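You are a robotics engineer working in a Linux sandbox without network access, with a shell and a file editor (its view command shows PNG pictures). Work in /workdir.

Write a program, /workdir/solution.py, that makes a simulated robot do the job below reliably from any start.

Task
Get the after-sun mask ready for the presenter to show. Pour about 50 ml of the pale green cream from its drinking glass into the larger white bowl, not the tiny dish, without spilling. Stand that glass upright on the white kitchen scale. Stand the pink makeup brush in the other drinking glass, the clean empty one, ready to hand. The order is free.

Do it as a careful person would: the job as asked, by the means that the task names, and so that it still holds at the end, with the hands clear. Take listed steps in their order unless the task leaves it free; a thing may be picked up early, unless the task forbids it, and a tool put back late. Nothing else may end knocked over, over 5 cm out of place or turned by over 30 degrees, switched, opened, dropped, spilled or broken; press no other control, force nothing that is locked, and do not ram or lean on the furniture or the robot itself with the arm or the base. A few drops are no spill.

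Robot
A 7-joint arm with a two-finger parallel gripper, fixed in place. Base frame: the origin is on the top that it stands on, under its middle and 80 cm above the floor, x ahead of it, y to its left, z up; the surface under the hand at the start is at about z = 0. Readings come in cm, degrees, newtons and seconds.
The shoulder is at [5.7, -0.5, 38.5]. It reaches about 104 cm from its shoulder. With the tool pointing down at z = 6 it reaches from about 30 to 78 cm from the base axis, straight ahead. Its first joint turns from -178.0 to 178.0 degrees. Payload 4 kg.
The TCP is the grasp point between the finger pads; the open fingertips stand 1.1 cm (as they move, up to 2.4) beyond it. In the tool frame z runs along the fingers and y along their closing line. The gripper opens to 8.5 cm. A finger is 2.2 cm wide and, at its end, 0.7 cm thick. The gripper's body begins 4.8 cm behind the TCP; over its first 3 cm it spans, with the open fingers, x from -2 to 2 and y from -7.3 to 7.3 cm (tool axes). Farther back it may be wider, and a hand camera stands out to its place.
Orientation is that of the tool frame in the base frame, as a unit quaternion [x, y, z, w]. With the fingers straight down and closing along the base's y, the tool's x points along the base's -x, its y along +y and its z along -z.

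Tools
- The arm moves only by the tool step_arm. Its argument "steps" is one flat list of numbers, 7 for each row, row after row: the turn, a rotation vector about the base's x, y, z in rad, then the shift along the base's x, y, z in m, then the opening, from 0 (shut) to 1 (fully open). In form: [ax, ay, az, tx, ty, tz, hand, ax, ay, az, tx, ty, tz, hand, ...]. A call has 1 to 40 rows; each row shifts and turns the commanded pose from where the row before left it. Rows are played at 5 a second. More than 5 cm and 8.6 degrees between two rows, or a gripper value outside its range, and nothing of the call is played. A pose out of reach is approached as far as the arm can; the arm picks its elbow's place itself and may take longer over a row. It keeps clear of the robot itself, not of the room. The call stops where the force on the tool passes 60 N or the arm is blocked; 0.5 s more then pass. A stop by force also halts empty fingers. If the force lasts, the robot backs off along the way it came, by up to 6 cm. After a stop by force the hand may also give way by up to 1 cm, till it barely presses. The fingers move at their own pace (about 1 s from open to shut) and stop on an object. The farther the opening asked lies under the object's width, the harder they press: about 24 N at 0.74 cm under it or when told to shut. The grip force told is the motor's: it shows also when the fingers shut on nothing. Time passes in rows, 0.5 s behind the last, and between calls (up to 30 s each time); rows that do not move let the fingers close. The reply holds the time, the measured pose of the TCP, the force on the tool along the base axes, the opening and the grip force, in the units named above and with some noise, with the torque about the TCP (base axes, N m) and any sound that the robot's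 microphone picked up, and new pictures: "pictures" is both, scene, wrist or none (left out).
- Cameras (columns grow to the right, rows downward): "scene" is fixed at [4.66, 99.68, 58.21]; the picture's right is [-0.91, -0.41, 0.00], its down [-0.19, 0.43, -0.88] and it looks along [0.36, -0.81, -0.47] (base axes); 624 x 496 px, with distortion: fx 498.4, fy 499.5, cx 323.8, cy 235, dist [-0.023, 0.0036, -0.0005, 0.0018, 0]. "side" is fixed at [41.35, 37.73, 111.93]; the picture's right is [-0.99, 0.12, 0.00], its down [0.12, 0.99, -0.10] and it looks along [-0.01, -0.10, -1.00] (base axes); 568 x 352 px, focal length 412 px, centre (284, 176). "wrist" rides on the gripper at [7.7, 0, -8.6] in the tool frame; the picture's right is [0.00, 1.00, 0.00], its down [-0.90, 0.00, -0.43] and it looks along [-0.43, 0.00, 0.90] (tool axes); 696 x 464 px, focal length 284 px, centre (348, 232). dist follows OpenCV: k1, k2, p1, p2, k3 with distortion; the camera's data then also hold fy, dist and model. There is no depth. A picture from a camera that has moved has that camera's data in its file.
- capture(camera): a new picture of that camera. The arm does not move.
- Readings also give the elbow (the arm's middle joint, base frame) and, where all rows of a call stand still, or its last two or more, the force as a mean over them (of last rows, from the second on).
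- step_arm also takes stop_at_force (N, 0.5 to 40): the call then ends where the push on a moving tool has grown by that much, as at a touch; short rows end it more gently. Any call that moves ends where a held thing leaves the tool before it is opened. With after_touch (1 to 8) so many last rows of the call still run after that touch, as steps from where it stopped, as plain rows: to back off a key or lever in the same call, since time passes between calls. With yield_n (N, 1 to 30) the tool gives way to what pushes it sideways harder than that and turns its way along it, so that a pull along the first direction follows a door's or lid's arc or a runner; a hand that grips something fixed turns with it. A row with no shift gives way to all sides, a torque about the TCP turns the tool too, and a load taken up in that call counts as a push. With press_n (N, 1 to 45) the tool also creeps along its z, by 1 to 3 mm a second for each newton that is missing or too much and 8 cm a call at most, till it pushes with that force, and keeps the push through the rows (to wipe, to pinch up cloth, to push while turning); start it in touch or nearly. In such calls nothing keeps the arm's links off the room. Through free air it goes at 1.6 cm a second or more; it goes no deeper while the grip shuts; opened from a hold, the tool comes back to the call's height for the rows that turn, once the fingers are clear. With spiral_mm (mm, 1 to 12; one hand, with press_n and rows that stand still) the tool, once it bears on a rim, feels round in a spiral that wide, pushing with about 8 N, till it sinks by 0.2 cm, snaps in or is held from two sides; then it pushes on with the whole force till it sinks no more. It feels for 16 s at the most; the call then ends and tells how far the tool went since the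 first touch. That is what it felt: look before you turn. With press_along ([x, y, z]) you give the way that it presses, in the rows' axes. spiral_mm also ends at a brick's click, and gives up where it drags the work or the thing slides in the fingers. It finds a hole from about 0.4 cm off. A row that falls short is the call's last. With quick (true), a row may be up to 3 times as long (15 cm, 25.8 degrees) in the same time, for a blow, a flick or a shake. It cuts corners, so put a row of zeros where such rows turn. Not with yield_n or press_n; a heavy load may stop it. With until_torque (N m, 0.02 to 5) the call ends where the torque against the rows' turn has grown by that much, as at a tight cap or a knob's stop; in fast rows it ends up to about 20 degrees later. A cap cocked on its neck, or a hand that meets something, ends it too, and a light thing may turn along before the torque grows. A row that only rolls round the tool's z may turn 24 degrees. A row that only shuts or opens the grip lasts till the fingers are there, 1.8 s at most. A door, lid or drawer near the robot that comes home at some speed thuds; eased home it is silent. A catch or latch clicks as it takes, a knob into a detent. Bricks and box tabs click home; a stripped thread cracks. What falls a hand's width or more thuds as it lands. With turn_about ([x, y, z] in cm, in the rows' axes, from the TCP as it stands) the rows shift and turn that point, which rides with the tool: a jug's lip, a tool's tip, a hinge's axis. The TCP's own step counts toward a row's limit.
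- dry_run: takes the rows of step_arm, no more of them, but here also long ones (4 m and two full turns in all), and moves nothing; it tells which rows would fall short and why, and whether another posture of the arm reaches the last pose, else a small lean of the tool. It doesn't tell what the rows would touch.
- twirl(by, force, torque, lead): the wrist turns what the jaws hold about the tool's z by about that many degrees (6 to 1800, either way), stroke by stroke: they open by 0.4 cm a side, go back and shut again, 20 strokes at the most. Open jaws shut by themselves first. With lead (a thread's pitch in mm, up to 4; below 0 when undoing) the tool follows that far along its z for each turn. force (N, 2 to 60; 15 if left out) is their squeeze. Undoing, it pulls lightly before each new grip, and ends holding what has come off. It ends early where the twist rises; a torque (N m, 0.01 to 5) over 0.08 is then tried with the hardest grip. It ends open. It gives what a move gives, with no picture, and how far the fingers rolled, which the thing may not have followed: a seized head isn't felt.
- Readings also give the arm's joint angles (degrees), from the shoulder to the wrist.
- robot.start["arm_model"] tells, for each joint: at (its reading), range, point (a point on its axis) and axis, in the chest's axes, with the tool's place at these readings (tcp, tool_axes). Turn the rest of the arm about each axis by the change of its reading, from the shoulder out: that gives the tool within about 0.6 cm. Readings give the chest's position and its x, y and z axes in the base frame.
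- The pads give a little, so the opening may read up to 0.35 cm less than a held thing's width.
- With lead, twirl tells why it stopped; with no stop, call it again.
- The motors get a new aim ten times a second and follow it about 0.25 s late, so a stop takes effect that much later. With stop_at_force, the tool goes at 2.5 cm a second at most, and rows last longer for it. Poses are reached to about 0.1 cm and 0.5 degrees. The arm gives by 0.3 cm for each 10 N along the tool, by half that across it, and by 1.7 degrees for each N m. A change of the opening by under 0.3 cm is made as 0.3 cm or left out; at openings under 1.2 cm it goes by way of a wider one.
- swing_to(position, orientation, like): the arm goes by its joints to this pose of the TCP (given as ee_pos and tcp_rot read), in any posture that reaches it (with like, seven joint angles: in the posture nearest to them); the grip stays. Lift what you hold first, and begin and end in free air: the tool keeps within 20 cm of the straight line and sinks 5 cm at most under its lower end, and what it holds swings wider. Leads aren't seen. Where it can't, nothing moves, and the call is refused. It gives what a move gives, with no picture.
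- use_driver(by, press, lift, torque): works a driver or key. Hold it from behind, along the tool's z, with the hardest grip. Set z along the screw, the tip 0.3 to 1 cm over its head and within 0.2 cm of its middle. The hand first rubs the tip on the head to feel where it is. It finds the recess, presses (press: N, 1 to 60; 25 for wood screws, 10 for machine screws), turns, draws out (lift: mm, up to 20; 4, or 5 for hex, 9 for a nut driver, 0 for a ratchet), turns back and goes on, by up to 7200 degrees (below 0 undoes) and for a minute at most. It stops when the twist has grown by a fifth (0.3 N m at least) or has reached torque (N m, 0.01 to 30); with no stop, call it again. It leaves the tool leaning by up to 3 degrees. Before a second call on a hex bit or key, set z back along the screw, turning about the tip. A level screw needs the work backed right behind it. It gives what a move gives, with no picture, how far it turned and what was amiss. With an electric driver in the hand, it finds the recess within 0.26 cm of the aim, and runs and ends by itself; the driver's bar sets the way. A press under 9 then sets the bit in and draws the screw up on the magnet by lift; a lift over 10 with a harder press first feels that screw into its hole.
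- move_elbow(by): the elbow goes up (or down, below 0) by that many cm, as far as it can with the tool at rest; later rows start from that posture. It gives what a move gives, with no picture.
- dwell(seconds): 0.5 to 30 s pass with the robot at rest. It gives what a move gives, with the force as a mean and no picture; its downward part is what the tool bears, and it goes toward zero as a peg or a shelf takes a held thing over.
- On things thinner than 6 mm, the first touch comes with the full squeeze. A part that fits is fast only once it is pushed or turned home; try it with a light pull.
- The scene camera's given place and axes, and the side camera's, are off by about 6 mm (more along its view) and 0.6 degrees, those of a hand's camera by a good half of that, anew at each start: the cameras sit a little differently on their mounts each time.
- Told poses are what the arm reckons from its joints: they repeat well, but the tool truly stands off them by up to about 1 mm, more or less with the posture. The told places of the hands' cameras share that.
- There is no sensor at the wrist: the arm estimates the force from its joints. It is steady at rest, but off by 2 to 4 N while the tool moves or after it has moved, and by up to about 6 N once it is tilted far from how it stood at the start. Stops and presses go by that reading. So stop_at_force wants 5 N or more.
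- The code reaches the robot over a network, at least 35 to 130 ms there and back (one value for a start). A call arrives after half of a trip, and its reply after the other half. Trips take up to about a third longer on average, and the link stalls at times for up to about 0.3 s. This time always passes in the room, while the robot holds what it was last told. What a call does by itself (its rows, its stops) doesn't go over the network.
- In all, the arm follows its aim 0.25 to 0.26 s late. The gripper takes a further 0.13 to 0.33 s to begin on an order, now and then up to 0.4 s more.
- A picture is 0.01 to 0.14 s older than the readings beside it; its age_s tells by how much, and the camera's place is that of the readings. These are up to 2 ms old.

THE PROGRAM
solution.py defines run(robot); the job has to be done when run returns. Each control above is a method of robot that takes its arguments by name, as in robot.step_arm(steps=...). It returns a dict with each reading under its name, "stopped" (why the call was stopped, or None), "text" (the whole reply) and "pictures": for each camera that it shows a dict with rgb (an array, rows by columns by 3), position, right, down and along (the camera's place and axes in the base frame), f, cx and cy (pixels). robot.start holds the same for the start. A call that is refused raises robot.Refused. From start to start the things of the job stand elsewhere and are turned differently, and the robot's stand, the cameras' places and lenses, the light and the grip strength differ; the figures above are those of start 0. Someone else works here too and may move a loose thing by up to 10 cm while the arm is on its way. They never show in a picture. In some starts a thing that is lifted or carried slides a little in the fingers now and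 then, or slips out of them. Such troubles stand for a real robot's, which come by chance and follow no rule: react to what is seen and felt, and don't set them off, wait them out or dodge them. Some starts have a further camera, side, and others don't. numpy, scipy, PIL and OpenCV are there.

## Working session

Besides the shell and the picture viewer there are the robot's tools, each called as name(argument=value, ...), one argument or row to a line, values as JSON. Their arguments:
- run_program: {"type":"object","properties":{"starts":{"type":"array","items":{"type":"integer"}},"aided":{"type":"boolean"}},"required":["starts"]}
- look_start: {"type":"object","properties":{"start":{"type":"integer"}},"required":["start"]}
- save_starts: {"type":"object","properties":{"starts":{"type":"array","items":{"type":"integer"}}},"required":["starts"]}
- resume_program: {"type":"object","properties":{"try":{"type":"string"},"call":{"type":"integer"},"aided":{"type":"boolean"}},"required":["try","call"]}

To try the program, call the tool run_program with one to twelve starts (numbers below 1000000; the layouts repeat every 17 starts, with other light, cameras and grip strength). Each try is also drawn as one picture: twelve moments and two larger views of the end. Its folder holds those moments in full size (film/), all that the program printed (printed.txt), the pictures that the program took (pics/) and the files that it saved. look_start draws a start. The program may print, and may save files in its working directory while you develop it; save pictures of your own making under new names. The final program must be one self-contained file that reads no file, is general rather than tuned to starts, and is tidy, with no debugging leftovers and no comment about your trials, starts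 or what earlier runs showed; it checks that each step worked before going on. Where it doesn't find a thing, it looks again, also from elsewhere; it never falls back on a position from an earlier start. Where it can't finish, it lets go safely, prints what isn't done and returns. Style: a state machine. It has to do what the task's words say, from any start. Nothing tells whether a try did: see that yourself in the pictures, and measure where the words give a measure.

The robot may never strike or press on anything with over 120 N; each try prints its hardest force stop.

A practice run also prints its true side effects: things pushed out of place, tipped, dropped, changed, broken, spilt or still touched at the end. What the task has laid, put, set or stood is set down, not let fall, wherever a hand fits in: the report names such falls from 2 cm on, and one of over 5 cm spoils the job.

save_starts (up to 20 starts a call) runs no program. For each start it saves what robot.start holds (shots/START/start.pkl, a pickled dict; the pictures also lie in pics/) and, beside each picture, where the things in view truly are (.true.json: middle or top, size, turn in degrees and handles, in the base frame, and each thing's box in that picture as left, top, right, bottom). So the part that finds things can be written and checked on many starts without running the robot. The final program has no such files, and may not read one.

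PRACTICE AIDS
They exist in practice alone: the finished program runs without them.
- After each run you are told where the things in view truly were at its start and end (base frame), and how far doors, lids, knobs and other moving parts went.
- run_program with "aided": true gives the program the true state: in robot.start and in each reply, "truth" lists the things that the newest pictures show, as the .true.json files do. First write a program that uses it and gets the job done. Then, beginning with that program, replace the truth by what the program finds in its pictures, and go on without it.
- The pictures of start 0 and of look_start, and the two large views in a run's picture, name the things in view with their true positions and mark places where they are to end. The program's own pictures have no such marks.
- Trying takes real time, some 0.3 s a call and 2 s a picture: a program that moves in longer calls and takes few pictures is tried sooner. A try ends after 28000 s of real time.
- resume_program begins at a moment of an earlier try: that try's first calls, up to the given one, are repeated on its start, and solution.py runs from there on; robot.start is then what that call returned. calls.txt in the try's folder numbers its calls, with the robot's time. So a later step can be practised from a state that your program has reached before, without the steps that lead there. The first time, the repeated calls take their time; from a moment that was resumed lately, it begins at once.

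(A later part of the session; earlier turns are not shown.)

View /tmp/m.png

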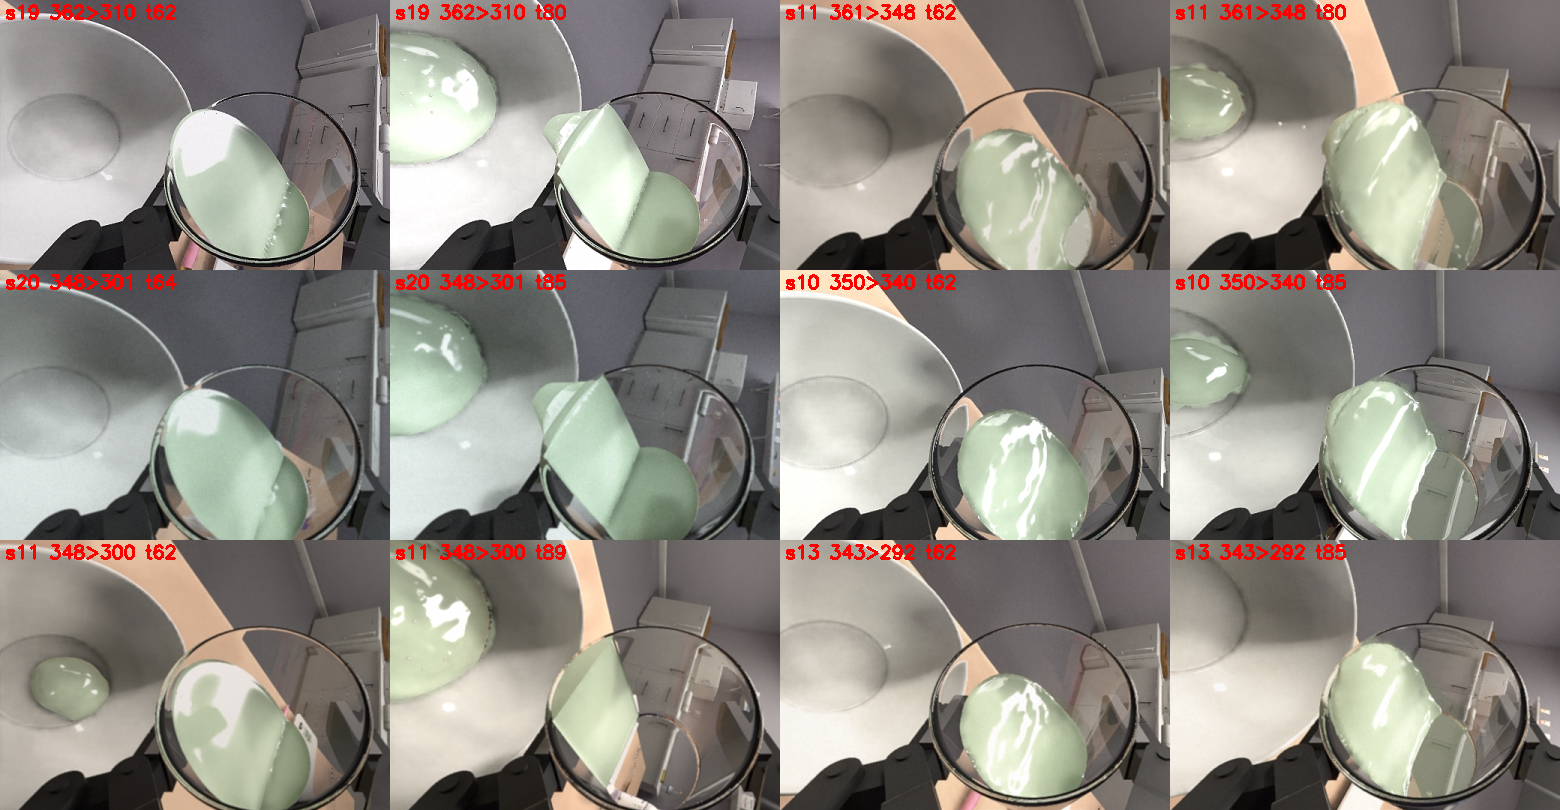

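```bash
cd /workdir; ls; ls dev; wc -l dev/*.py; cat dev/p4_job.py
```

```text
dev
lay.py
pics
runs
shots
solution.py
start0
base.py
build.sh
crop.py
disp.py
displays.pkl
exp2.py
exp3.py
exp4.py
exp_pour.py
mont.py
mounts.pkl
p1_core.py
p2_vision.py
p3_plan.py
p4_job.py
pours.py
t_common.py
tail.py
vis.py
   40 dev/base.py
   13 dev/crop.py
   15 dev/disp.py
   73 dev/exp2.py
   96 dev/exp3.py
   66 dev/exp4.py
   40 dev/exp_pour.py
   13 dev/mont.py
  193 dev/p1_core.py
  431 dev/p2_vision.py
  226 dev/p3_plan.py
  453 dev/p4_job.py
   16 dev/pours.py
   24 dev/t_common.py
   59 dev/tail.py
   15 dev/vis.py
 1773 total


# ---------------------------------------------------------------- measuring out

GRAMS_WANTED, GRAMS_SLACK = 50, 5   # a millilitre of the cream weighs about a gram
MOST_POURS = 5
# The weight that the glass keeps after a tilt, as (grams, tilts): for cream that runs, and for cream that is stiff.
RUNNY_POUR = [300, 305, 325, 342], [85.0, 82.0, 76.0, 72.0]
STIFF_POUR = [281, 287, 298, 304, 311, 325], [STEEPEST_TILT, 118.0, 108.0, 104.0, 100.0, 95.0]
LEAST_RUNNY_GRAMS = 307


class Dose:
    """Keeps account of the weighings, and tells how far to tip the glass next."""

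    def __init__(self):
        self.weights = []
        self.pours = 0
        self.stiff = False
        self.correction = 0.0
        self.unweighed_tilt = None

    @property
    def poured(self):
        return self.weights[0] - self.weights[-1] if self.weights else 0

    @property
    def is_due(self):
        """Whether the newest weighing, with no pour after it, asks for more."""
        return (bool(self.weights) and self.unweighed_tilt is None
                and self.poured < GRAMS_WANTED - GRAMS_SLACK and self.pours < MOST_POURS)

    def tilt_for(self, grams):
        return np.interp(grams, *(STIFF_POUR if self.stiff else RUNNY_POUR))

    def next_tilt(self):
        self.unweighed_tilt = min(self.tilt_for(self.weights[0] - GRAMS_WANTED) + self.correction, STEEPEST_TILT)
        return self.unweighed_tilt

    def note(self, grams):
        """Book a weighing, and learn from it how well the last tilt worked."""
        self.weights.append(grams)
        if self.unweighed_tilt is None:
            return
        if not self.stiff and (grams < LEAST_RUNNY_GRAMS or grams > self.weights[-2] - 2):
            self.stiff, self.correction = True, 0.0
        else:
            self.correction += max(1.5, self.tilt_for(self.weights[0] - GRAMS_WANTED) - self.tilt_for(grams))
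        self.pours, self.unweighed_tilt = self.pours + 1, None


# ---------------------------------------------------------------- the job

TRAVEL_HEIGHT = 29.0
TOUCH, BUMP = 9.0, 14.0     # newtons at which a move stops: for an intended touch, and for an unintended one
MOST_VISITS = 10            # to any one state
# Views over the table: the camera's distance and bearing from the arm's axis, and the hand's turn from that.
LOOKOUTS = [camera_pose(at_height(SHOULDER + distance * heading(direction), 48.0), direction + swing)
            for distance, direction, swing in ((66, 52, -70), (48, 40, 0), (52, 26, 70), (64, 20, 0),
                                               (44, 70, -40), (66, 45, 20), (50, -10, 0), (50, -45, 0))]

State = enum.Enum("State", "SURVEY FIND_GLASS TAKE_GLASS FIND_BOWL POUR STAND_GLASS WEIGH "
                           "FIND_BRUSH TAKE_BRUSH FIND_TUMBLER STAND_BRUSH INSPECT GIVE_UP END")

# Each state is a method of Job that returns the next one. After trouble, the same state follows, or this one:
AFTER_TROUBLE = {State.TAKE_GLASS: State.FIND_GLASS, State.TAKE_BRUSH: State.FIND_BRUSH,
                 State.STAND_BRUSH: State.FIND_TUMBLER, State.GIVE_UP: State.END}


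class Job:
    def __init__(self, robot):
        self.arm, self.eye, self.dose = Arm(robot), Eye(robot), Dose()
        self.glass = self.tumbler = self.bowl = self.scale = self.brush = None
        self.clutter = []
        self.scene_error = None     # where the fixed camera sees the scale, less where it is
        self.held = self.taken_at = None
        self.open_width = FULL_OPENING
        self.tumbler_stays = False
        self.glass_stands = self.brush_stands = False

    def run(self):
        state, visits = State.SURVEY, collections.Counter()
        while state is not State.END:
            visits[state] += 1
            if visits[state] > MOST_VISITS:
                state = State.GIVE_UP
            try:
                state = getattr(self, state.name.lower())()
            except (Trouble, self.arm.robot.Refused) as trouble:
                print(f"{state.name}: {trouble}")
                self.recover()
                state = AFTER_TROUBLE.get(state, state)
        self.report()

    def report(self):
        print(f"The scale read {self.dose.weights} g, so {self.dose.poured} ml are poured.")
        for step, done in (("pouring about 50 ml", abs(self.dose.poured - GRAMS_WANTED) <= 2 * GRAMS_SLACK),
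                           ("standing the glass on the scale", self.glass_stands),
                           ("standing the brush in the clean glass", self.brush_stands)):
            if not done:
                print(f"Not done: {step}.")

    # ------------------------------------------------------------ moves

    def go(self, *poses, **options):
        if not self.arm.move(*poses, **options):
            raise Trouble(self.arm.stopped or "the arm fell short")

    def travel(self, pose, bend=None):
        """Go to a pose by way of the free air above the table. Returns whether it was reached."""
        start, end = (shifted(stop, max(0.0, TRAVEL_HEIGHT - stop[0][2]) * UP) for stop in (self.arm.pose, pose))
        bend = bend or min((1, -1), key=lambda bend: strain([pose], bend))
        if not self.arm.is_at(start):
            self.arm.move(start)
        ways = [lambda: self.arm.swing(end, bend), lambda: self.arm.can_reach([end]) and self.arm.move(end),
                lambda: self.arm.swing(end, -bend)]
        if self.held is not None:
            ways[:2] = ways[1::-1]
        return any(way() for way in ways) and (self.arm.is_at(pose) or self.arm.move(pose))

    def reach(self, pose, bend):
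        if not self.travel(pose, bend):
            raise Trouble(self.arm.stopped or "the arm found no way")

    def open_to(self, width):
        self.open_width = width
        self.arm.set_opening(width)

    def let_go(self):
        """Open the fingers and draw them back."""
        self.held = None
        self.arm.set_opening(self.open_width)
        self.arm.move(backed(self.arm.pose, APPROACH), step=1.0)

    def holds(self, thing):
        return thing.WIDTHS[0] < self.arm.width < thing.WIDTHS[1]

    def recover(self):
        self.arm.wait(1.0)
        if self.held is None or not self.holds(self.held):
            self.let_go()
        if self.glass is not None:
            self.glass = Rim(self.glass.middle)

    def room(self, without=None):
        posts = [(*rim.middle[:2], GLASS_RADIUS, rim.base + GLASS_HEIGHT)
                 for rim in (self.glass, self.tumbler) if rim is not without]
        if self.bowl is not None:
            posts.append((*self.bowl[:2], BOWL_RADIUS, BOWL_HEIGHT))
        return Room(posts, self.clutter)

    # ------------------------------------------------------------ looking

    def views(self, *poses):
        """New views, one after the other: from these poses, then from all over the table."""
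        return (self.eye.look() for pose in (*poses, *LOOKOUTS) if self.travel(pose))

    def search(self, name, spot, *poses):
        """Look from one pose after another until spot(view) gives something."""
        for view in self.views(*poses):
            found = spot(view)
            if found is not None:
                return found
        raise Trouble(f"the {name} is not to be seen")

    def spot_rim(self, view, rim, reach=14.0):
        """One of the two glasses as it stands now: the same rim if it hasn't moved, None if it doesn't show."""
        other = self.tumbler if rim is self.glass else self.glass
        middles = [middle for base in (0.0, SCALE_HEIGHT) for middle in find_rims(view, rim.middle, base, reach)
                   if self.scale.covers(middle) == (base > 0) and apart(middle, other.middle) > 6.0]
        if not middles:
            return None
        seen = self.eye.note(view, max(middles, key=lambda middle: rim_score(view, middle)), [rim], 1.1)
        self.eye.adjust()
        return seen

    def survey(self):
        views, bowls, scales = [], [], []
        for view in self.views():
            views.append(view)
            for middle in find_rims(view, view.position, 0.0, 40.0):
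                self.eye.note(view, middle, self.eye.rims, 1.6)
            bowls.append(find_bowl(view, view.position, 40.0))
            scales.append(find_scale(view, view.position, 40.0))
            self.brush = self.brush or find_brush(view, view.position, 40.0)
            rims = sorted(self.eye.rims, key=lambda rim: -len(rim.sightings))
            found = [next((rim for rim in rims if rim.has_cream()), None),
                     next((rim for rim in rims if not rim.has_cream()), None),
                     clearest(bowls, 0.7), clearest(scales, 0.8)]
            if len(views) >= 3 and all(thing is not None for thing in found):
                break
        else:
            raise Trouble("the two glasses, the bowl and the scale are not all to be seen")
        self.glass, self.tumbler, self.bowl, self.scale = found
        self.eye.adjust()
        scene = self.eye.look_from_afar()
        self.clutter = find_tall_things(scene, views, self.tumbler.middle, 40.0)
        seen = clearest([find_scale(scene, self.scale.middle, 9.0)], 0.75)
        self.scene_error = None if seen is None else seen.middle - self.scale.middle
        return State.TAKE_GLASS

    # ------------------------------------------------------------ the glass of cream

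    def find_glass(self):
        self.glass = self.search("glass of cream", lambda view: self.spot_rim(view, self.glass, 30.0),
                                 pose_to_see(self.glass.middle))
        return State.TAKE_GLASS

    def take_glass(self):
        planned, glass = HeldGlass.as_planned(), self.glass
        azimuth = plan_glass_grasp(glass.middle, glass.base, self.room(without=glass))

        def grasp():
            return planned.upright(glass.middle, glass.base + GLASS_HEIGHT, azimuth)

        self.open_to(FULL_OPENING)
        self.reach(shifted(backed(grasp(), APPROACH), 14.0 * UP), -1)
        for back in (APPROACH, 4.5, 0.0):
            if self.spot_rim(self.eye.look(), glass) is not glass:
                raise Trouble("the glass isn't where it was")
            self.go(backed(grasp(), back), step=0.5, touch=BUMP)
        seen = fit_held_rim(self.eye.look(), self.arm.pose, planned)
        if seen is None or np.linalg.norm(seen[0] - planned.rim) > 1.3:
            raise Trouble("the glass isn't between the fingers")
        self.arm.set_opening(0.0)
        if not self.holds(planned):
            raise Trouble("the fingers missed the glass")
        self.held, self.taken_at, self.glass_stands = planned, self.arm.pose, False
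        self.go(planned.upright(glass.middle, CARRY_RIM_HEIGHT, azimuth), step=1.0)
        self.check_grip()
        return State.POUR if self.dose.is_due else State.STAND_GLASS

    def check_grip(self):
        """Look how the glass sits in the fingers now, and return the view past it."""
        view = self.eye.look()
        if not self.holds(self.held):
            raise Trouble("the glass has slipped out")
        seen = fit_held_rim(view, self.arm.pose, HeldGlass.as_planned())
        if seen is not None and (np.linalg.norm(seen[0] - self.held.rim) > 0.5
                                 or angle_between(seen[1], self.held.axis) > 3.0):
            self.held = HeldGlass(*seen)
        view.mask_hand()
        return view

    def carry(self, place, azimuth):
        position, rotation = self.arm.pose
        self.go(*carry_path(self.held, position + rotation @ self.held.rim,
                            azimuth_of(rotation @ self.held.frame[:, 0]), place, azimuth), step=1.6, step_angle=4.0)

    def find_bowl(self):
        self.bowl = self.search("bowl", lambda view: clearest([find_bowl(view, view.position, 40.0)], 0.7))
        return State.TAKE_GLASS

    def check_bowl(self, view):
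        if find_bowl(view, self.bowl, 0.6, least=0.25)[0] < 0.6:
            self.bowl = clearest([find_bowl(view, self.bowl, 12.0, least=0.25)], 0.75)
            raise Trouble("the bowl isn't where it was")

    def tip(self, plan, tilt, pace):
        now = angle_between(self.arm.pose[1] @ self.held.axis, UP)
        tilts = np.linspace(now, tilt, 2 + int(abs(tilt - now) / pace))[1:]
        self.go(*(self.held.pouring(*plan, tilt) for tilt in tilts), step=1.5, step_angle=pace + 1.0)

    def drain(self, plan):
        """Hold the glass at the next tilt until the cream has stopped, and return the last view."""
        tilt = self.dose.next_tilt()
        for _ in range(2):
            held = self.held
            self.tip(plan, tilt, 1.0)
            self.arm.wait(7.0)
            view = self.check_grip()
            if self.held is held or angle_between(self.arm.pose[1] @ self.held.axis, UP) > tilt - 1.0:
                break
        return view

    def pour(self):
        if self.held is None:
            return State.FIND_GLASS
        if self.bowl is None or not self.held.is_firm():
            return State.STAND_GLASS
        azimuth, side = plan_pour(self.held, self.bowl, self.room(without=self.glass))
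        plan = self.bowl, azimuth, side
        self.carry(self.bowl - (GLASS_RADIUS + 0.5) * heading(azimuth + side * LIP_ANGLE), azimuth)
        try:
            for tilt in (45.0, 62.0):
                self.tip(plan, tilt, 3.0)
                self.check_bowl(self.check_grip())
            if not self.dose.stiff:
                view = self.drain(plan)
                self.dose.stiff = cream_share(view, at_height(self.bowl, 1.0), 4.0) < 0.12
            if self.dose.stiff:
                self.tip(plan, 85.0, 2.0)
                self.check_grip()
                self.drain(plan)
        finally:
            self.tip(plan, 0.0, 2.5)
        return State.STAND_GLASS

    def check_scale(self):
        """The hand and the glass hide the scale from the wrist camera, so the fixed camera keeps an eye on it."""
        if self.scene_error is None:
            return
        expected = self.scale.middle + self.scene_error
        seen = clearest([find_scale(self.eye.look_from_afar(), expected, 12.0)], 0.75)
        if seen is not None and apart(seen.middle, expected) > 2.5:
            self.scale = Scale(seen.middle - self.scene_error, seen.azimuth)
            raise Trouble("the scale isn't where it was")

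    def set_down(self, place, base, azimuth):
        """Lower the glass until it stands, on the base or else on the table, and let it go."""
        if self.arm.move(self.held.upright(place, GLASS_HEIGHT - 1.2, azimuth), step=0.25, touch=TOUCH):
            raise Trouble("nothing took the glass over")
        position, rotation = self.arm.pose
        if not self.holds(self.held) or (position + rotation @ self.held.rim)[2] > base + GLASS_HEIGHT + 1.0:
            raise Trouble("the glass stopped above its place")
        self.glass = Rim(at_height(place, base + RIM_HEIGHT))
        self.let_go()

    def stand_glass(self):
        if self.held is None:
            return State.FIND_GLASS
        pan = self.scale.pan
        azimuth = plan_glass_grasp(pan, SCALE_HEIGHT, self.room(without=self.glass))
        self.carry(pan, azimuth)
        self.check_grip()
        self.go(self.held.upright(pan, SCALE_HEIGHT + GLASS_HEIGHT + 2.5, azimuth), step=1.0)
        self.check_scale()
        self.check_grip()
        self.set_down(pan, SCALE_HEIGHT, azimuth)
        return State.WEIGH

    def spot_weight(self, view):
        """Bring the places of the scale and the glass up to date. Gives the grams, or 0 if it stands amiss."""
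        scale = clearest([find_scale(view, self.scale.middle, 14.0)], 0.75)
        self.scale = scale or self.scale
        glass = scale and self.spot_rim(view, self.glass)
        if glass is None:
            return None
        self.glass, self.glass_stands = glass, apart(glass.middle, scale.pan) < 4.0
        return read_grams(view, scale) if self.glass_stands else 0

    def weigh(self):
        azimuth = plan_glass_grasp(self.glass.middle, self.glass.base, self.room(without=self.glass))
        poses = [camera_pose(at_height(self.scale.points([out, aside]), height) - 3.0 * heading(azimuth), azimuth)
                 for out, aside, height in ((3, 0, 27), (11, 0, 28), (7, 8, 28), (7, -6, 34), (16, 5, 30))]
        grams = self.search("glass on the scale, with its weight,", self.spot_weight, *poses)
        if not self.glass_stands:
            return State.TAKE_GLASS
        self.dose.note(grams)
        if self.dose.is_due:
            return State.FIND_BOWL if self.bowl is None else State.TAKE_GLASS
        return State.INSPECT if self.brush_stands else State.FIND_BRUSH

    # ------------------------------------------------------------ the brush

    def find_brush(self):
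        poses = [pose_to_see(self.brush[0] + 8.0 * heading(self.brush[1]))] if self.brush else []
        self.brush = self.search("brush", lambda view: find_brush(view, view.position, 40.0), *poses)
        return State.TAKE_BRUSH

    def take_brush(self):
        lean = plan_brush_grasp(*self.brush, self.room())
        grasp = brush_grasp(*self.brush, lean)
        self.open_to(BRUSH_OPENING)
        self.reach(shifted(grasp, 22.0 * UP), 1)
        for height in (8.0, 3.5, 0.0):
            seen = find_brush(self.eye.look(), grasp[0], 12.0)
            if (seen is None or apart(brush_grasp(*seen, lean)[0], grasp[0]) > 1.3
                    or abs(wrapped(seen[1] - self.brush[1])) > 12.0):
                raise Trouble("the brush isn't where it was")
            self.brush, grasp = seen, brush_grasp(*seen, lean)
            self.go(shifted(grasp, height * UP), step=0.5, touch=BUMP)
        self.arm.set_opening(0.0)
        position, rotation = self.arm.pose
        planned = HeldBrush((self.brush[0] - position) @ rotation, heading(self.brush[1]) @ rotation)
        seen = fit_held_brush(self.eye.look(), self.arm.pose, planned)
        if not self.holds(planned) or seen is None or np.linalg.norm(seen[0] - planned.tip) > 3.0:
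            raise Trouble("the fingers missed the brush's ferrule")
        self.held, self.taken_at = HeldBrush(*seen), self.arm.pose
        self.go(shifted(grasp, 26.0 * UP), step=1.2)
        if not self.holds(self.held):
            raise Trouble("the brush has slipped out")
        return State.STAND_BRUSH

    def check_brush(self, azimuth):
        """Look how the brush sits in the fingers now, and whether the tumbler is under it."""
        view = self.eye.look()
        if not self.holds(self.held):
            raise Trouble("the brush has slipped out")
        if not (self.tumbler_stays or far_rim_shows(view, self.tumbler.middle, azimuth)):
            raise Trouble("the clean glass doesn't show under the brush")
        seen = fit_held_brush(view, self.arm.pose, self.held)
        if seen is not None:
            self.held = HeldBrush(*seen)

    def find_tumbler(self):
        if self.held is None:
            return State.FIND_BRUSH
        azimuth, last = bearing(self.tumbler.middle), self.tumbler
        poses = [self.held.standing(at_height(last.middle, 23.0) - back * heading(azimuth)
                                    + aside * heading(azimuth + 90), azimuth, BRUSH_REST_LEAN)
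                 for back, aside in ((10, 15), (10, -15), (24, 15), (24, -15))]
        self.tumbler = self.search("clean glass", lambda view: self.spot_rim(view, last, 20.0), *poses)
        self.tumbler_stays = self.tumbler is last
        return State.STAND_BRUSH

    def stand_brush(self):
        place = self.tumbler.middle
        azimuth = plan_brush_rest(self.held, place, self.room(without=self.tumbler))
        self.reach(shifted(self.held.insertion(place, azimuth)[0], 10.0 * UP), -1)
        for stage in range(3):
            if stage:
                self.check_brush(azimuth)
            pose = self.held.insertion(place, azimuth)[stage]
            reached = self.arm.move(pose, step=0.5, touch=TOUCH)
            if not reached and (stage < 2 or np.linalg.norm(self.arm.pose[0] - pose[0]) > 1.5):
                raise Trouble("the brush met something on its way in")
        if not self.holds(self.held):
            raise Trouble("the brush has slipped out")
        self.let_go()
        return State.INSPECT

    # ------------------------------------------------------------ the end

    def spot_brush_in_tumbler(self, view):
        tumbler = self.spot_rim(view, self.tumbler)
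        if tumbler is None:
            return None
        self.tumbler = tumbler
        return is_pink(view, disc(tumbler.middle, 3.4)).mean() > 0.04

    def inspect(self):
        self.brush_stands = self.search("clean glass", self.spot_brush_in_tumbler, pose_to_see(self.tumbler.middle))
        if not self.brush_stands:
            return State.FIND_BRUSH
        self.glass = self.search("glass of cream", lambda view: self.spot_rim(view, self.glass),
                                 pose_to_see(self.glass.middle))
        self.glass_stands = self.glass.base > 0 and apart(self.glass.middle, self.scale.pan) < 4.5
        return State.END if self.glass_stands else State.WEIGH

    def give_up(self):
        """Put back what the hand still holds where it was taken from, and clear the hand."""
        if self.held is not None:
            above = at_height(self.taken_at[0], TRAVEL_HEIGHT), self.taken_at[1]
            self.go(shifted(self.arm.pose, max(0.0, TRAVEL_HEIGHT - self.arm.pose[0][2]) * UP), above, step=1.6)
            self.arm.move(self.taken_at, step=0.5, touch=TOUCH)
            self.let_go()
        self.travel(LOOKOUTS[1])
        return State.END


def run(robot):
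    Job(robot).run()
```

```bash
cd /workdir; cat dev/p1_core.py dev/tail.py dev/t_common.py dev/pours.py
```

```text
"""Pour 50 ml of cream into the bowl, stand its glass on the scale and stand the brush in the clean glass.

The glass is weighed before and after each pour, so the scale's display tells how much has been poured.
"""
import collections
import enum
import math

import cv2
import numpy as np
from scipy import ndimage, optimize
from scipy.spatial.transform import Rotation

# Lengths are in cm and angles in degrees. A pose is (position, rotation matrix).
UP = np.array([0.0, 0.0, 1.0])

GLASS_HEIGHT, GLASS_RADIUS, GLASS_FOOT_RADIUS, GLASS_FLOOR = 9.2, 3.95, 3.45, 1.5
BOWL_HEIGHT, BOWL_RADIUS = 6.8, 7.5
SCALE_HEIGHT = 1.8
BRUSH_LENGTH, BRUSH_AXIS_HEIGHT = 17.3, 1.55

SHOULDER = np.array([6.0, 0.0, 38.5])
UPPER_ARM, FOREARM, HAND_LENGTH = 42.1, 31.4, 30.95
JOINT_LIMITS = np.array([175.0, 126.0, 175.0, 145.0, 175.0, 117.0, 175.0])
FULL_OPENING = 8.5


class Trouble(Exception):
    """A step did not work out as planned."""


# ---------------------------------------------------------------- geometry

def heading(azimuth):
    return np.array([math.cos(math.radians(azimuth)), math.sin(math.radians(azimuth)), 0.0])


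def azimuth_of(vector):
    return math.degrees(math.atan2(vector[1], vector[0]))


def bearing(point):
    """The direction in which a point lies from the arm's own axis."""
    return azimuth_of(np.asarray(point)[:2] - SHOULDER[:2])


def wrapped(angle):
    return (angle + 180.0) % 360.0 - 180.0


def unit(vector):
    return vector / np.linalg.norm(vector)


def at_height(point, z):
    return np.array([point[0], point[1], z])


def turn(axis, angle):
    return Rotation.from_rotvec(unit(axis) * math.radians(angle)).as_matrix()


def turn_onto(a, b):
    """The shortest rotation that takes direction a to direction b."""
    return Rotation.align_vectors([b], [a])[0].as_matrix()


def angle_between(a, b):
    return math.degrees(math.acos(np.clip(unit(a) @ unit(b), -1.0, 1.0)))


def tool_rotation(azimuth, lean):
    """Fingers leaning from straight down toward the azimuth, with the camera on that side."""
    c, s = math.cos(math.radians(lean)), math.sin(math.radians(lean))
    x, z = heading(azimuth) * c + UP * s, heading(azimuth) * s - UP * c
    return np.column_stack([x, np.cross(z, x), z])


def shifted(pose, offset):
    return pose[0] + offset, pose[1]


def backed(pose, distance):
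    return shifted(pose, -distance * pose[1][:, 2])


def between(start, end, step, step_angle):
    """Evenly spaced poses after start, up to and including end."""
    rotation = Rotation.from_matrix(end[1] @ start[1].T).as_rotvec()
    count = max(1, math.ceil(max(np.linalg.norm(end[0] - start[0]) / step,
                                 math.degrees(np.linalg.norm(rotation)) / step_angle) - 1e-6))
    return [(start[0] + (end[0] - start[0]) * k / count,
             Rotation.from_rotvec(rotation * k / count).as_matrix() @ start[1])
            for k in range(1, count + 1)]


def through(start, poses, step, step_angle):
    path = [start]
    for pose in poses:
        path += between(path[-1], pose, step, step_angle)
    return path[1:]


def posture(pose, bend):
    """Joint angles for a pose with the elbow up and the wrist bent one way (+1) or the other (-1).

    Also gives the elbow's place, and by how much the wrist lies within the arm's span.
    """
    to_wrist = pose[0] - HAND_LENGTH * pose[1][:, 2] - SHOULDER
    distance = np.linalg.norm(to_wrist)
    slack = min(distance - 25.0, UPPER_ARM + FOREARM - distance)
    distance = np.clip(distance, 20.0, UPPER_ARM + FOREARM - 0.01)
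    along = unit(to_wrist)
    q1 = math.atan2(along[1], along[0])
    q2 = math.acos(along[2]) - math.acos(
        (UPPER_ARM ** 2 + distance ** 2 - FOREARM ** 2) / (2 * UPPER_ARM * distance))
    q4 = math.acos((distance ** 2 - UPPER_ARM ** 2 - FOREARM ** 2) / (2 * UPPER_ARM * FOREARM))
    forearm = Rotation.from_euler("ZY", [q1, q2 + q4]).as_matrix()
    m = forearm.T @ pose[1] @ np.diag([-1.0, -1.0, 1.0])
    q5 = -math.atan2(bend * m[1, 2], bend * m[0, 2])
    q6 = bend * math.acos(np.clip(m[2, 2], -1.0, 1.0))
    q7 = -math.atan2(bend * m[2, 1], -bend * m[2, 0])
    elbow = SHOULDER + UPPER_ARM * (heading(math.degrees(q1)) * math.sin(q2) + UP * math.cos(q2))
    return np.degrees([q1, q2, 0.0, q4, q5, q6, q7]), elbow, slack


# ---------------------------------------------------------------- the arm

class Arm:
    """Moves the tool through poses and keeps its newest readings."""

    def __init__(self, robot):
        self.robot = robot
        self.reply = robot.start
        self.opening = 1.0

    @property
    def pose(self):
        return np.array(self.reply["ee_pos"], float), Rotation.from_quat(self.reply["tcp_rot"]).as_matrix()

    @property
    def width(self):
        return self.reply["gripper_width"]

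    @property
    def stopped(self):
        return self.reply["stopped"]

    def rows(self, poses):
        steps, last = [], self.pose
        for pose in poses:
            steps += [*Rotation.from_matrix(pose[1] @ last[1].T).as_rotvec(),
                      *(pose[0] - last[0]) / 100.0, self.opening]
            last = pose
        return [float(value) for value in steps]

    def follow(self, poses, touch=None):
        """Play closely spaced poses. Returns whether the last one was reached."""
        options = {} if touch is None else {"stop_at_force": touch}
        steps = self.rows(poses)
        for first in range(0, len(steps), 280):
            self.reply = self.robot.step_arm(steps=steps[first:first + 280], **options)
            if self.stopped:
                return False
        return self.is_at(poses[-1])

    def is_at(self, pose):
        position, rotation = self.pose
        off = math.degrees(Rotation.from_matrix(pose[1] @ rotation.T).magnitude())
        return np.linalg.norm(pose[0] - position) < 1.0 and off < 3.0

    def move(self, *poses, step=3.0, step_angle=7.0, touch=None):
        return self.follow(through(self.pose, poses, step, step_angle), touch)

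    def can_reach(self, poses):
        return "fall short" not in self.robot.dry_run(steps=self.rows(poses))["text"]

    def swing(self, pose, bend):
        """Go by the joints to a pose in free air. Returns whether it was reached."""
        like = np.clip(posture(pose, bend)[0], 1 - JOINT_LIMITS, JOINT_LIMITS - 1)
        try:
            self.reply = self.robot.swing_to(position=pose[0].tolist(), like=like.tolist(),
                                             orientation=Rotation.from_matrix(pose[1]).as_quat().tolist())
        except self.robot.Refused:
            return False
        return self.is_at(pose)

    def set_opening(self, width):
        self.opening = float(np.clip(width / FULL_OPENING, 0.0, 1.0))
        self.reply = self.robot.step_arm(steps=([0.0] * 6 + [self.opening]) * 2)

    def wait(self, seconds):
        self.reply = self.robot.dwell(seconds=seconds)


# ---- dev tail
import pickle, time as _time
_run = run
def run(robot):
    L = open('log.txt', 'w'); K = {}
    def log(*a): print(*a, file=L, flush=True)
    np.set_printoptions(precision=2, suppress=True, linewidth=200)
    class Proxy:
        start, Refused, n = robot.start, robot.Refused, 0
        def __getattr__(self, name):
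            def call(**kw):
                t0 = _time.time()
                try: o = getattr(robot, name)(**kw)
                except robot.Refused as e:
                    log('  REFUSED', name, str(e)[:300]); raise
                Proxy.n += 1
                K.update({t['name']: t for t in o.get('truth', [])})
                if name == 'dry_run': log('  dry', o['text'][:200].replace('\n', ' '))
                elif name == 'capture':
                    o2 = dict(o); o2['arm'] = {k: v for k, v in job.arm.reply.items() if k not in ('pictures', 'truth')}; o2['K'] = dict(K); o2['mount'] = job.eye.mount.copy()
                    pickle.dump(o2, open(f'c{Proxy.n:03d}.pkl', 'wb')); log(f'  c{Proxy.n:03d}', kw['camera'])
                elif o.get('stopped') or name == 'swing_to':
                    log(f'  {Proxy.n}', name, o['time'], o['ee_pos'], 'F', o['contact_force'], 'q', np.round(o['joint angles']).astype(int).tolist(), (o['stopped'] or '')[:90], f'{_time.time()-t0:.1f}s')
                return o
            return call
    job = Job(Proxy())
    def C(n): return np.array(K[n].get('centre', K[n].get('top')), float)
    def wrap(name, after=None):
        f = getattr(job, name)
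        def g(*a, **k):
            if after is None: log(name.upper(), 't', job.arm.reply['time'], 'call', Proxy.n, 'w', job.arm.width)
            try: r = f(*a, **k)
            except Trouble as e:
                log('  TROUBLE', name, e); raise
            if after: log('  ' + name, after(*a, r=r))
            return r
        setattr(job, name, g)
    for s in State:
        if s is not State.END: wrap(s.name.lower())
    def grip(r):
        p, R = job.arm.pose; h = job.held; G = 'glass of mask cream'
        t = f"rim {h.rim} tilt {angle_between(R @ h.axis, UP):.1f} w {job.arm.width}"
        return t + (f" true {K[G]['tilt']} err {p + R @ (h.rim - 4.6 * h.axis) - C(G)}" if G in K else '')
    wrap('check_grip', grip)
    wrap('drain', lambda plan, r: f"plan {plan[1] - bearing(plan[0]):.0f},{plan[2]} stiff {job.dose.stiff} tilt {job.dose.unweighed_tilt:.1f} pool {cream_share(r, at_height(plan[0], 1.0), 4.0):.2f}")
    wrap('spot_rim', lambda v, rim, *a, r: None if r is None else f"{r.middle} n{len(r.sightings)} mount {job.eye.mount}" + (f" err {min(apart(r.middle, C(n)) for n in ('glass of mask cream', 'tumbler') if n in K):.2f}" if K else ''))
    wrap('spot_weight', lambda v, r: r)
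    wrap('check_brush', lambda az, r: f"tip {job.held.tip}")
    cs = job.check_scale
    fs = globals()['find_scale']
    def fs2(view, near, reach):
        r = fs(view, near, reach)
        if 'dist' in view.picture or reach < 20: log(f'  scale {r[0]:.2f} {apart(r[1].middle, near):.1f}')
        return r
    globals()['find_scale'] = fs2
    job.run()
    log('END', job.arm.reply['time'], job.dose.weights, 'clutter', len(job.clutter))
import pickle,glob,time,os,sys
for f in ('p1_core','p2_vision','p3_plan'): exec(open(f'/workdir/dev/{f}.py').read())
G='glass of mask cream'
def L(f):
    o=pickle.load(open(f,'rb')); K=dict(o.get('K',{})); K.update({t['name']:t for t in o.get('truth',[])}); o['K']=K; return o
def C(o,n): t=o['K'][n]; return np.array(t.get('centre',t.get('top')),float)
def apose(o): return np.array(o['arm']['ee_pos'],float),Rotation.from_quat(o['arm']['tcp_rot']).as_matrix()
RUNS=sorted(glob.glob('/workdir/runs/00[67]_start*'))
np.set_printoptions(precision=2,suppress=True,linewidth=200)
def calibrated(r,verbose=False):
    eye=Eye(None); views=[]
    for k in range(3):
        v=View(L(f'{r}/s{k}.pkl')['pictures']['wrist'],eye.mount); views.append(v)
        for m in find_rims(v,np.array([52,35,0]),0,45): eye.note(v,m,eye.rims,1.6)
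    eye.adjust(); g=next(x for x in eye.rims if x.has_cream()); out=[]
    for n in ('hover00','pre00_8','pre00_4.5','hover0','pre0'):
        if not os.path.exists(f'{r}/{n}.pkl'): continue
        o=L(f'{r}/{n}.pkl'); v=View(o['pictures']['wrist'],eye.mount); rs=find_rims(v,g.middle,0,12)
        if rs: g=eye.note(v,rs[0],[g],1.1); eye.adjust()
        e=g.middle-C(o,G); y=apose(o)[1][:,1]; out.append(f'{n}:{len(rs)} {e@y:.2f},{e@np.cross(y,UP):.2f}')
    if verbose: print(r[-8:],len(eye.rims),out,eye.mount)
    return eye,views
MOUNTS=pickle.load(open('/workdir/dev/mounts.pkl','rb'))
def V(f): o=L(f); return o,View(o['pictures']['wrist'],MOUNTS[os.path.dirname(f)])
import re,glob,os
def pours(run):
    """list of dict(before, after, shots=[(file,tilt)]) for each POUR state"""
    P=[];w=None;cur=None;last=None
    for l in open(run+'/log.txt'):
        if l.startswith('POUR'): cur=dict(run=run,before=w,after=None,shots=[]); P.append(cur)
        elif l[0]!=' ': cur=None
        m=re.match(r'  (c\d+) wrist',l)
        if m: last=f'{run}/{m[1]}.pkl'
        m=re.search(r'check_grip.*?tilt ([\d.]+)',l)
        if m and cur is not None: cur['shots'].append((last,float(m[1])))
        m=re.search(r'spot_weight (\d\d\d)',l)
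        if m:
            w=int(m[1])
            if P and P[-1]['after'] is None: P[-1]['after']=w
    return P
```

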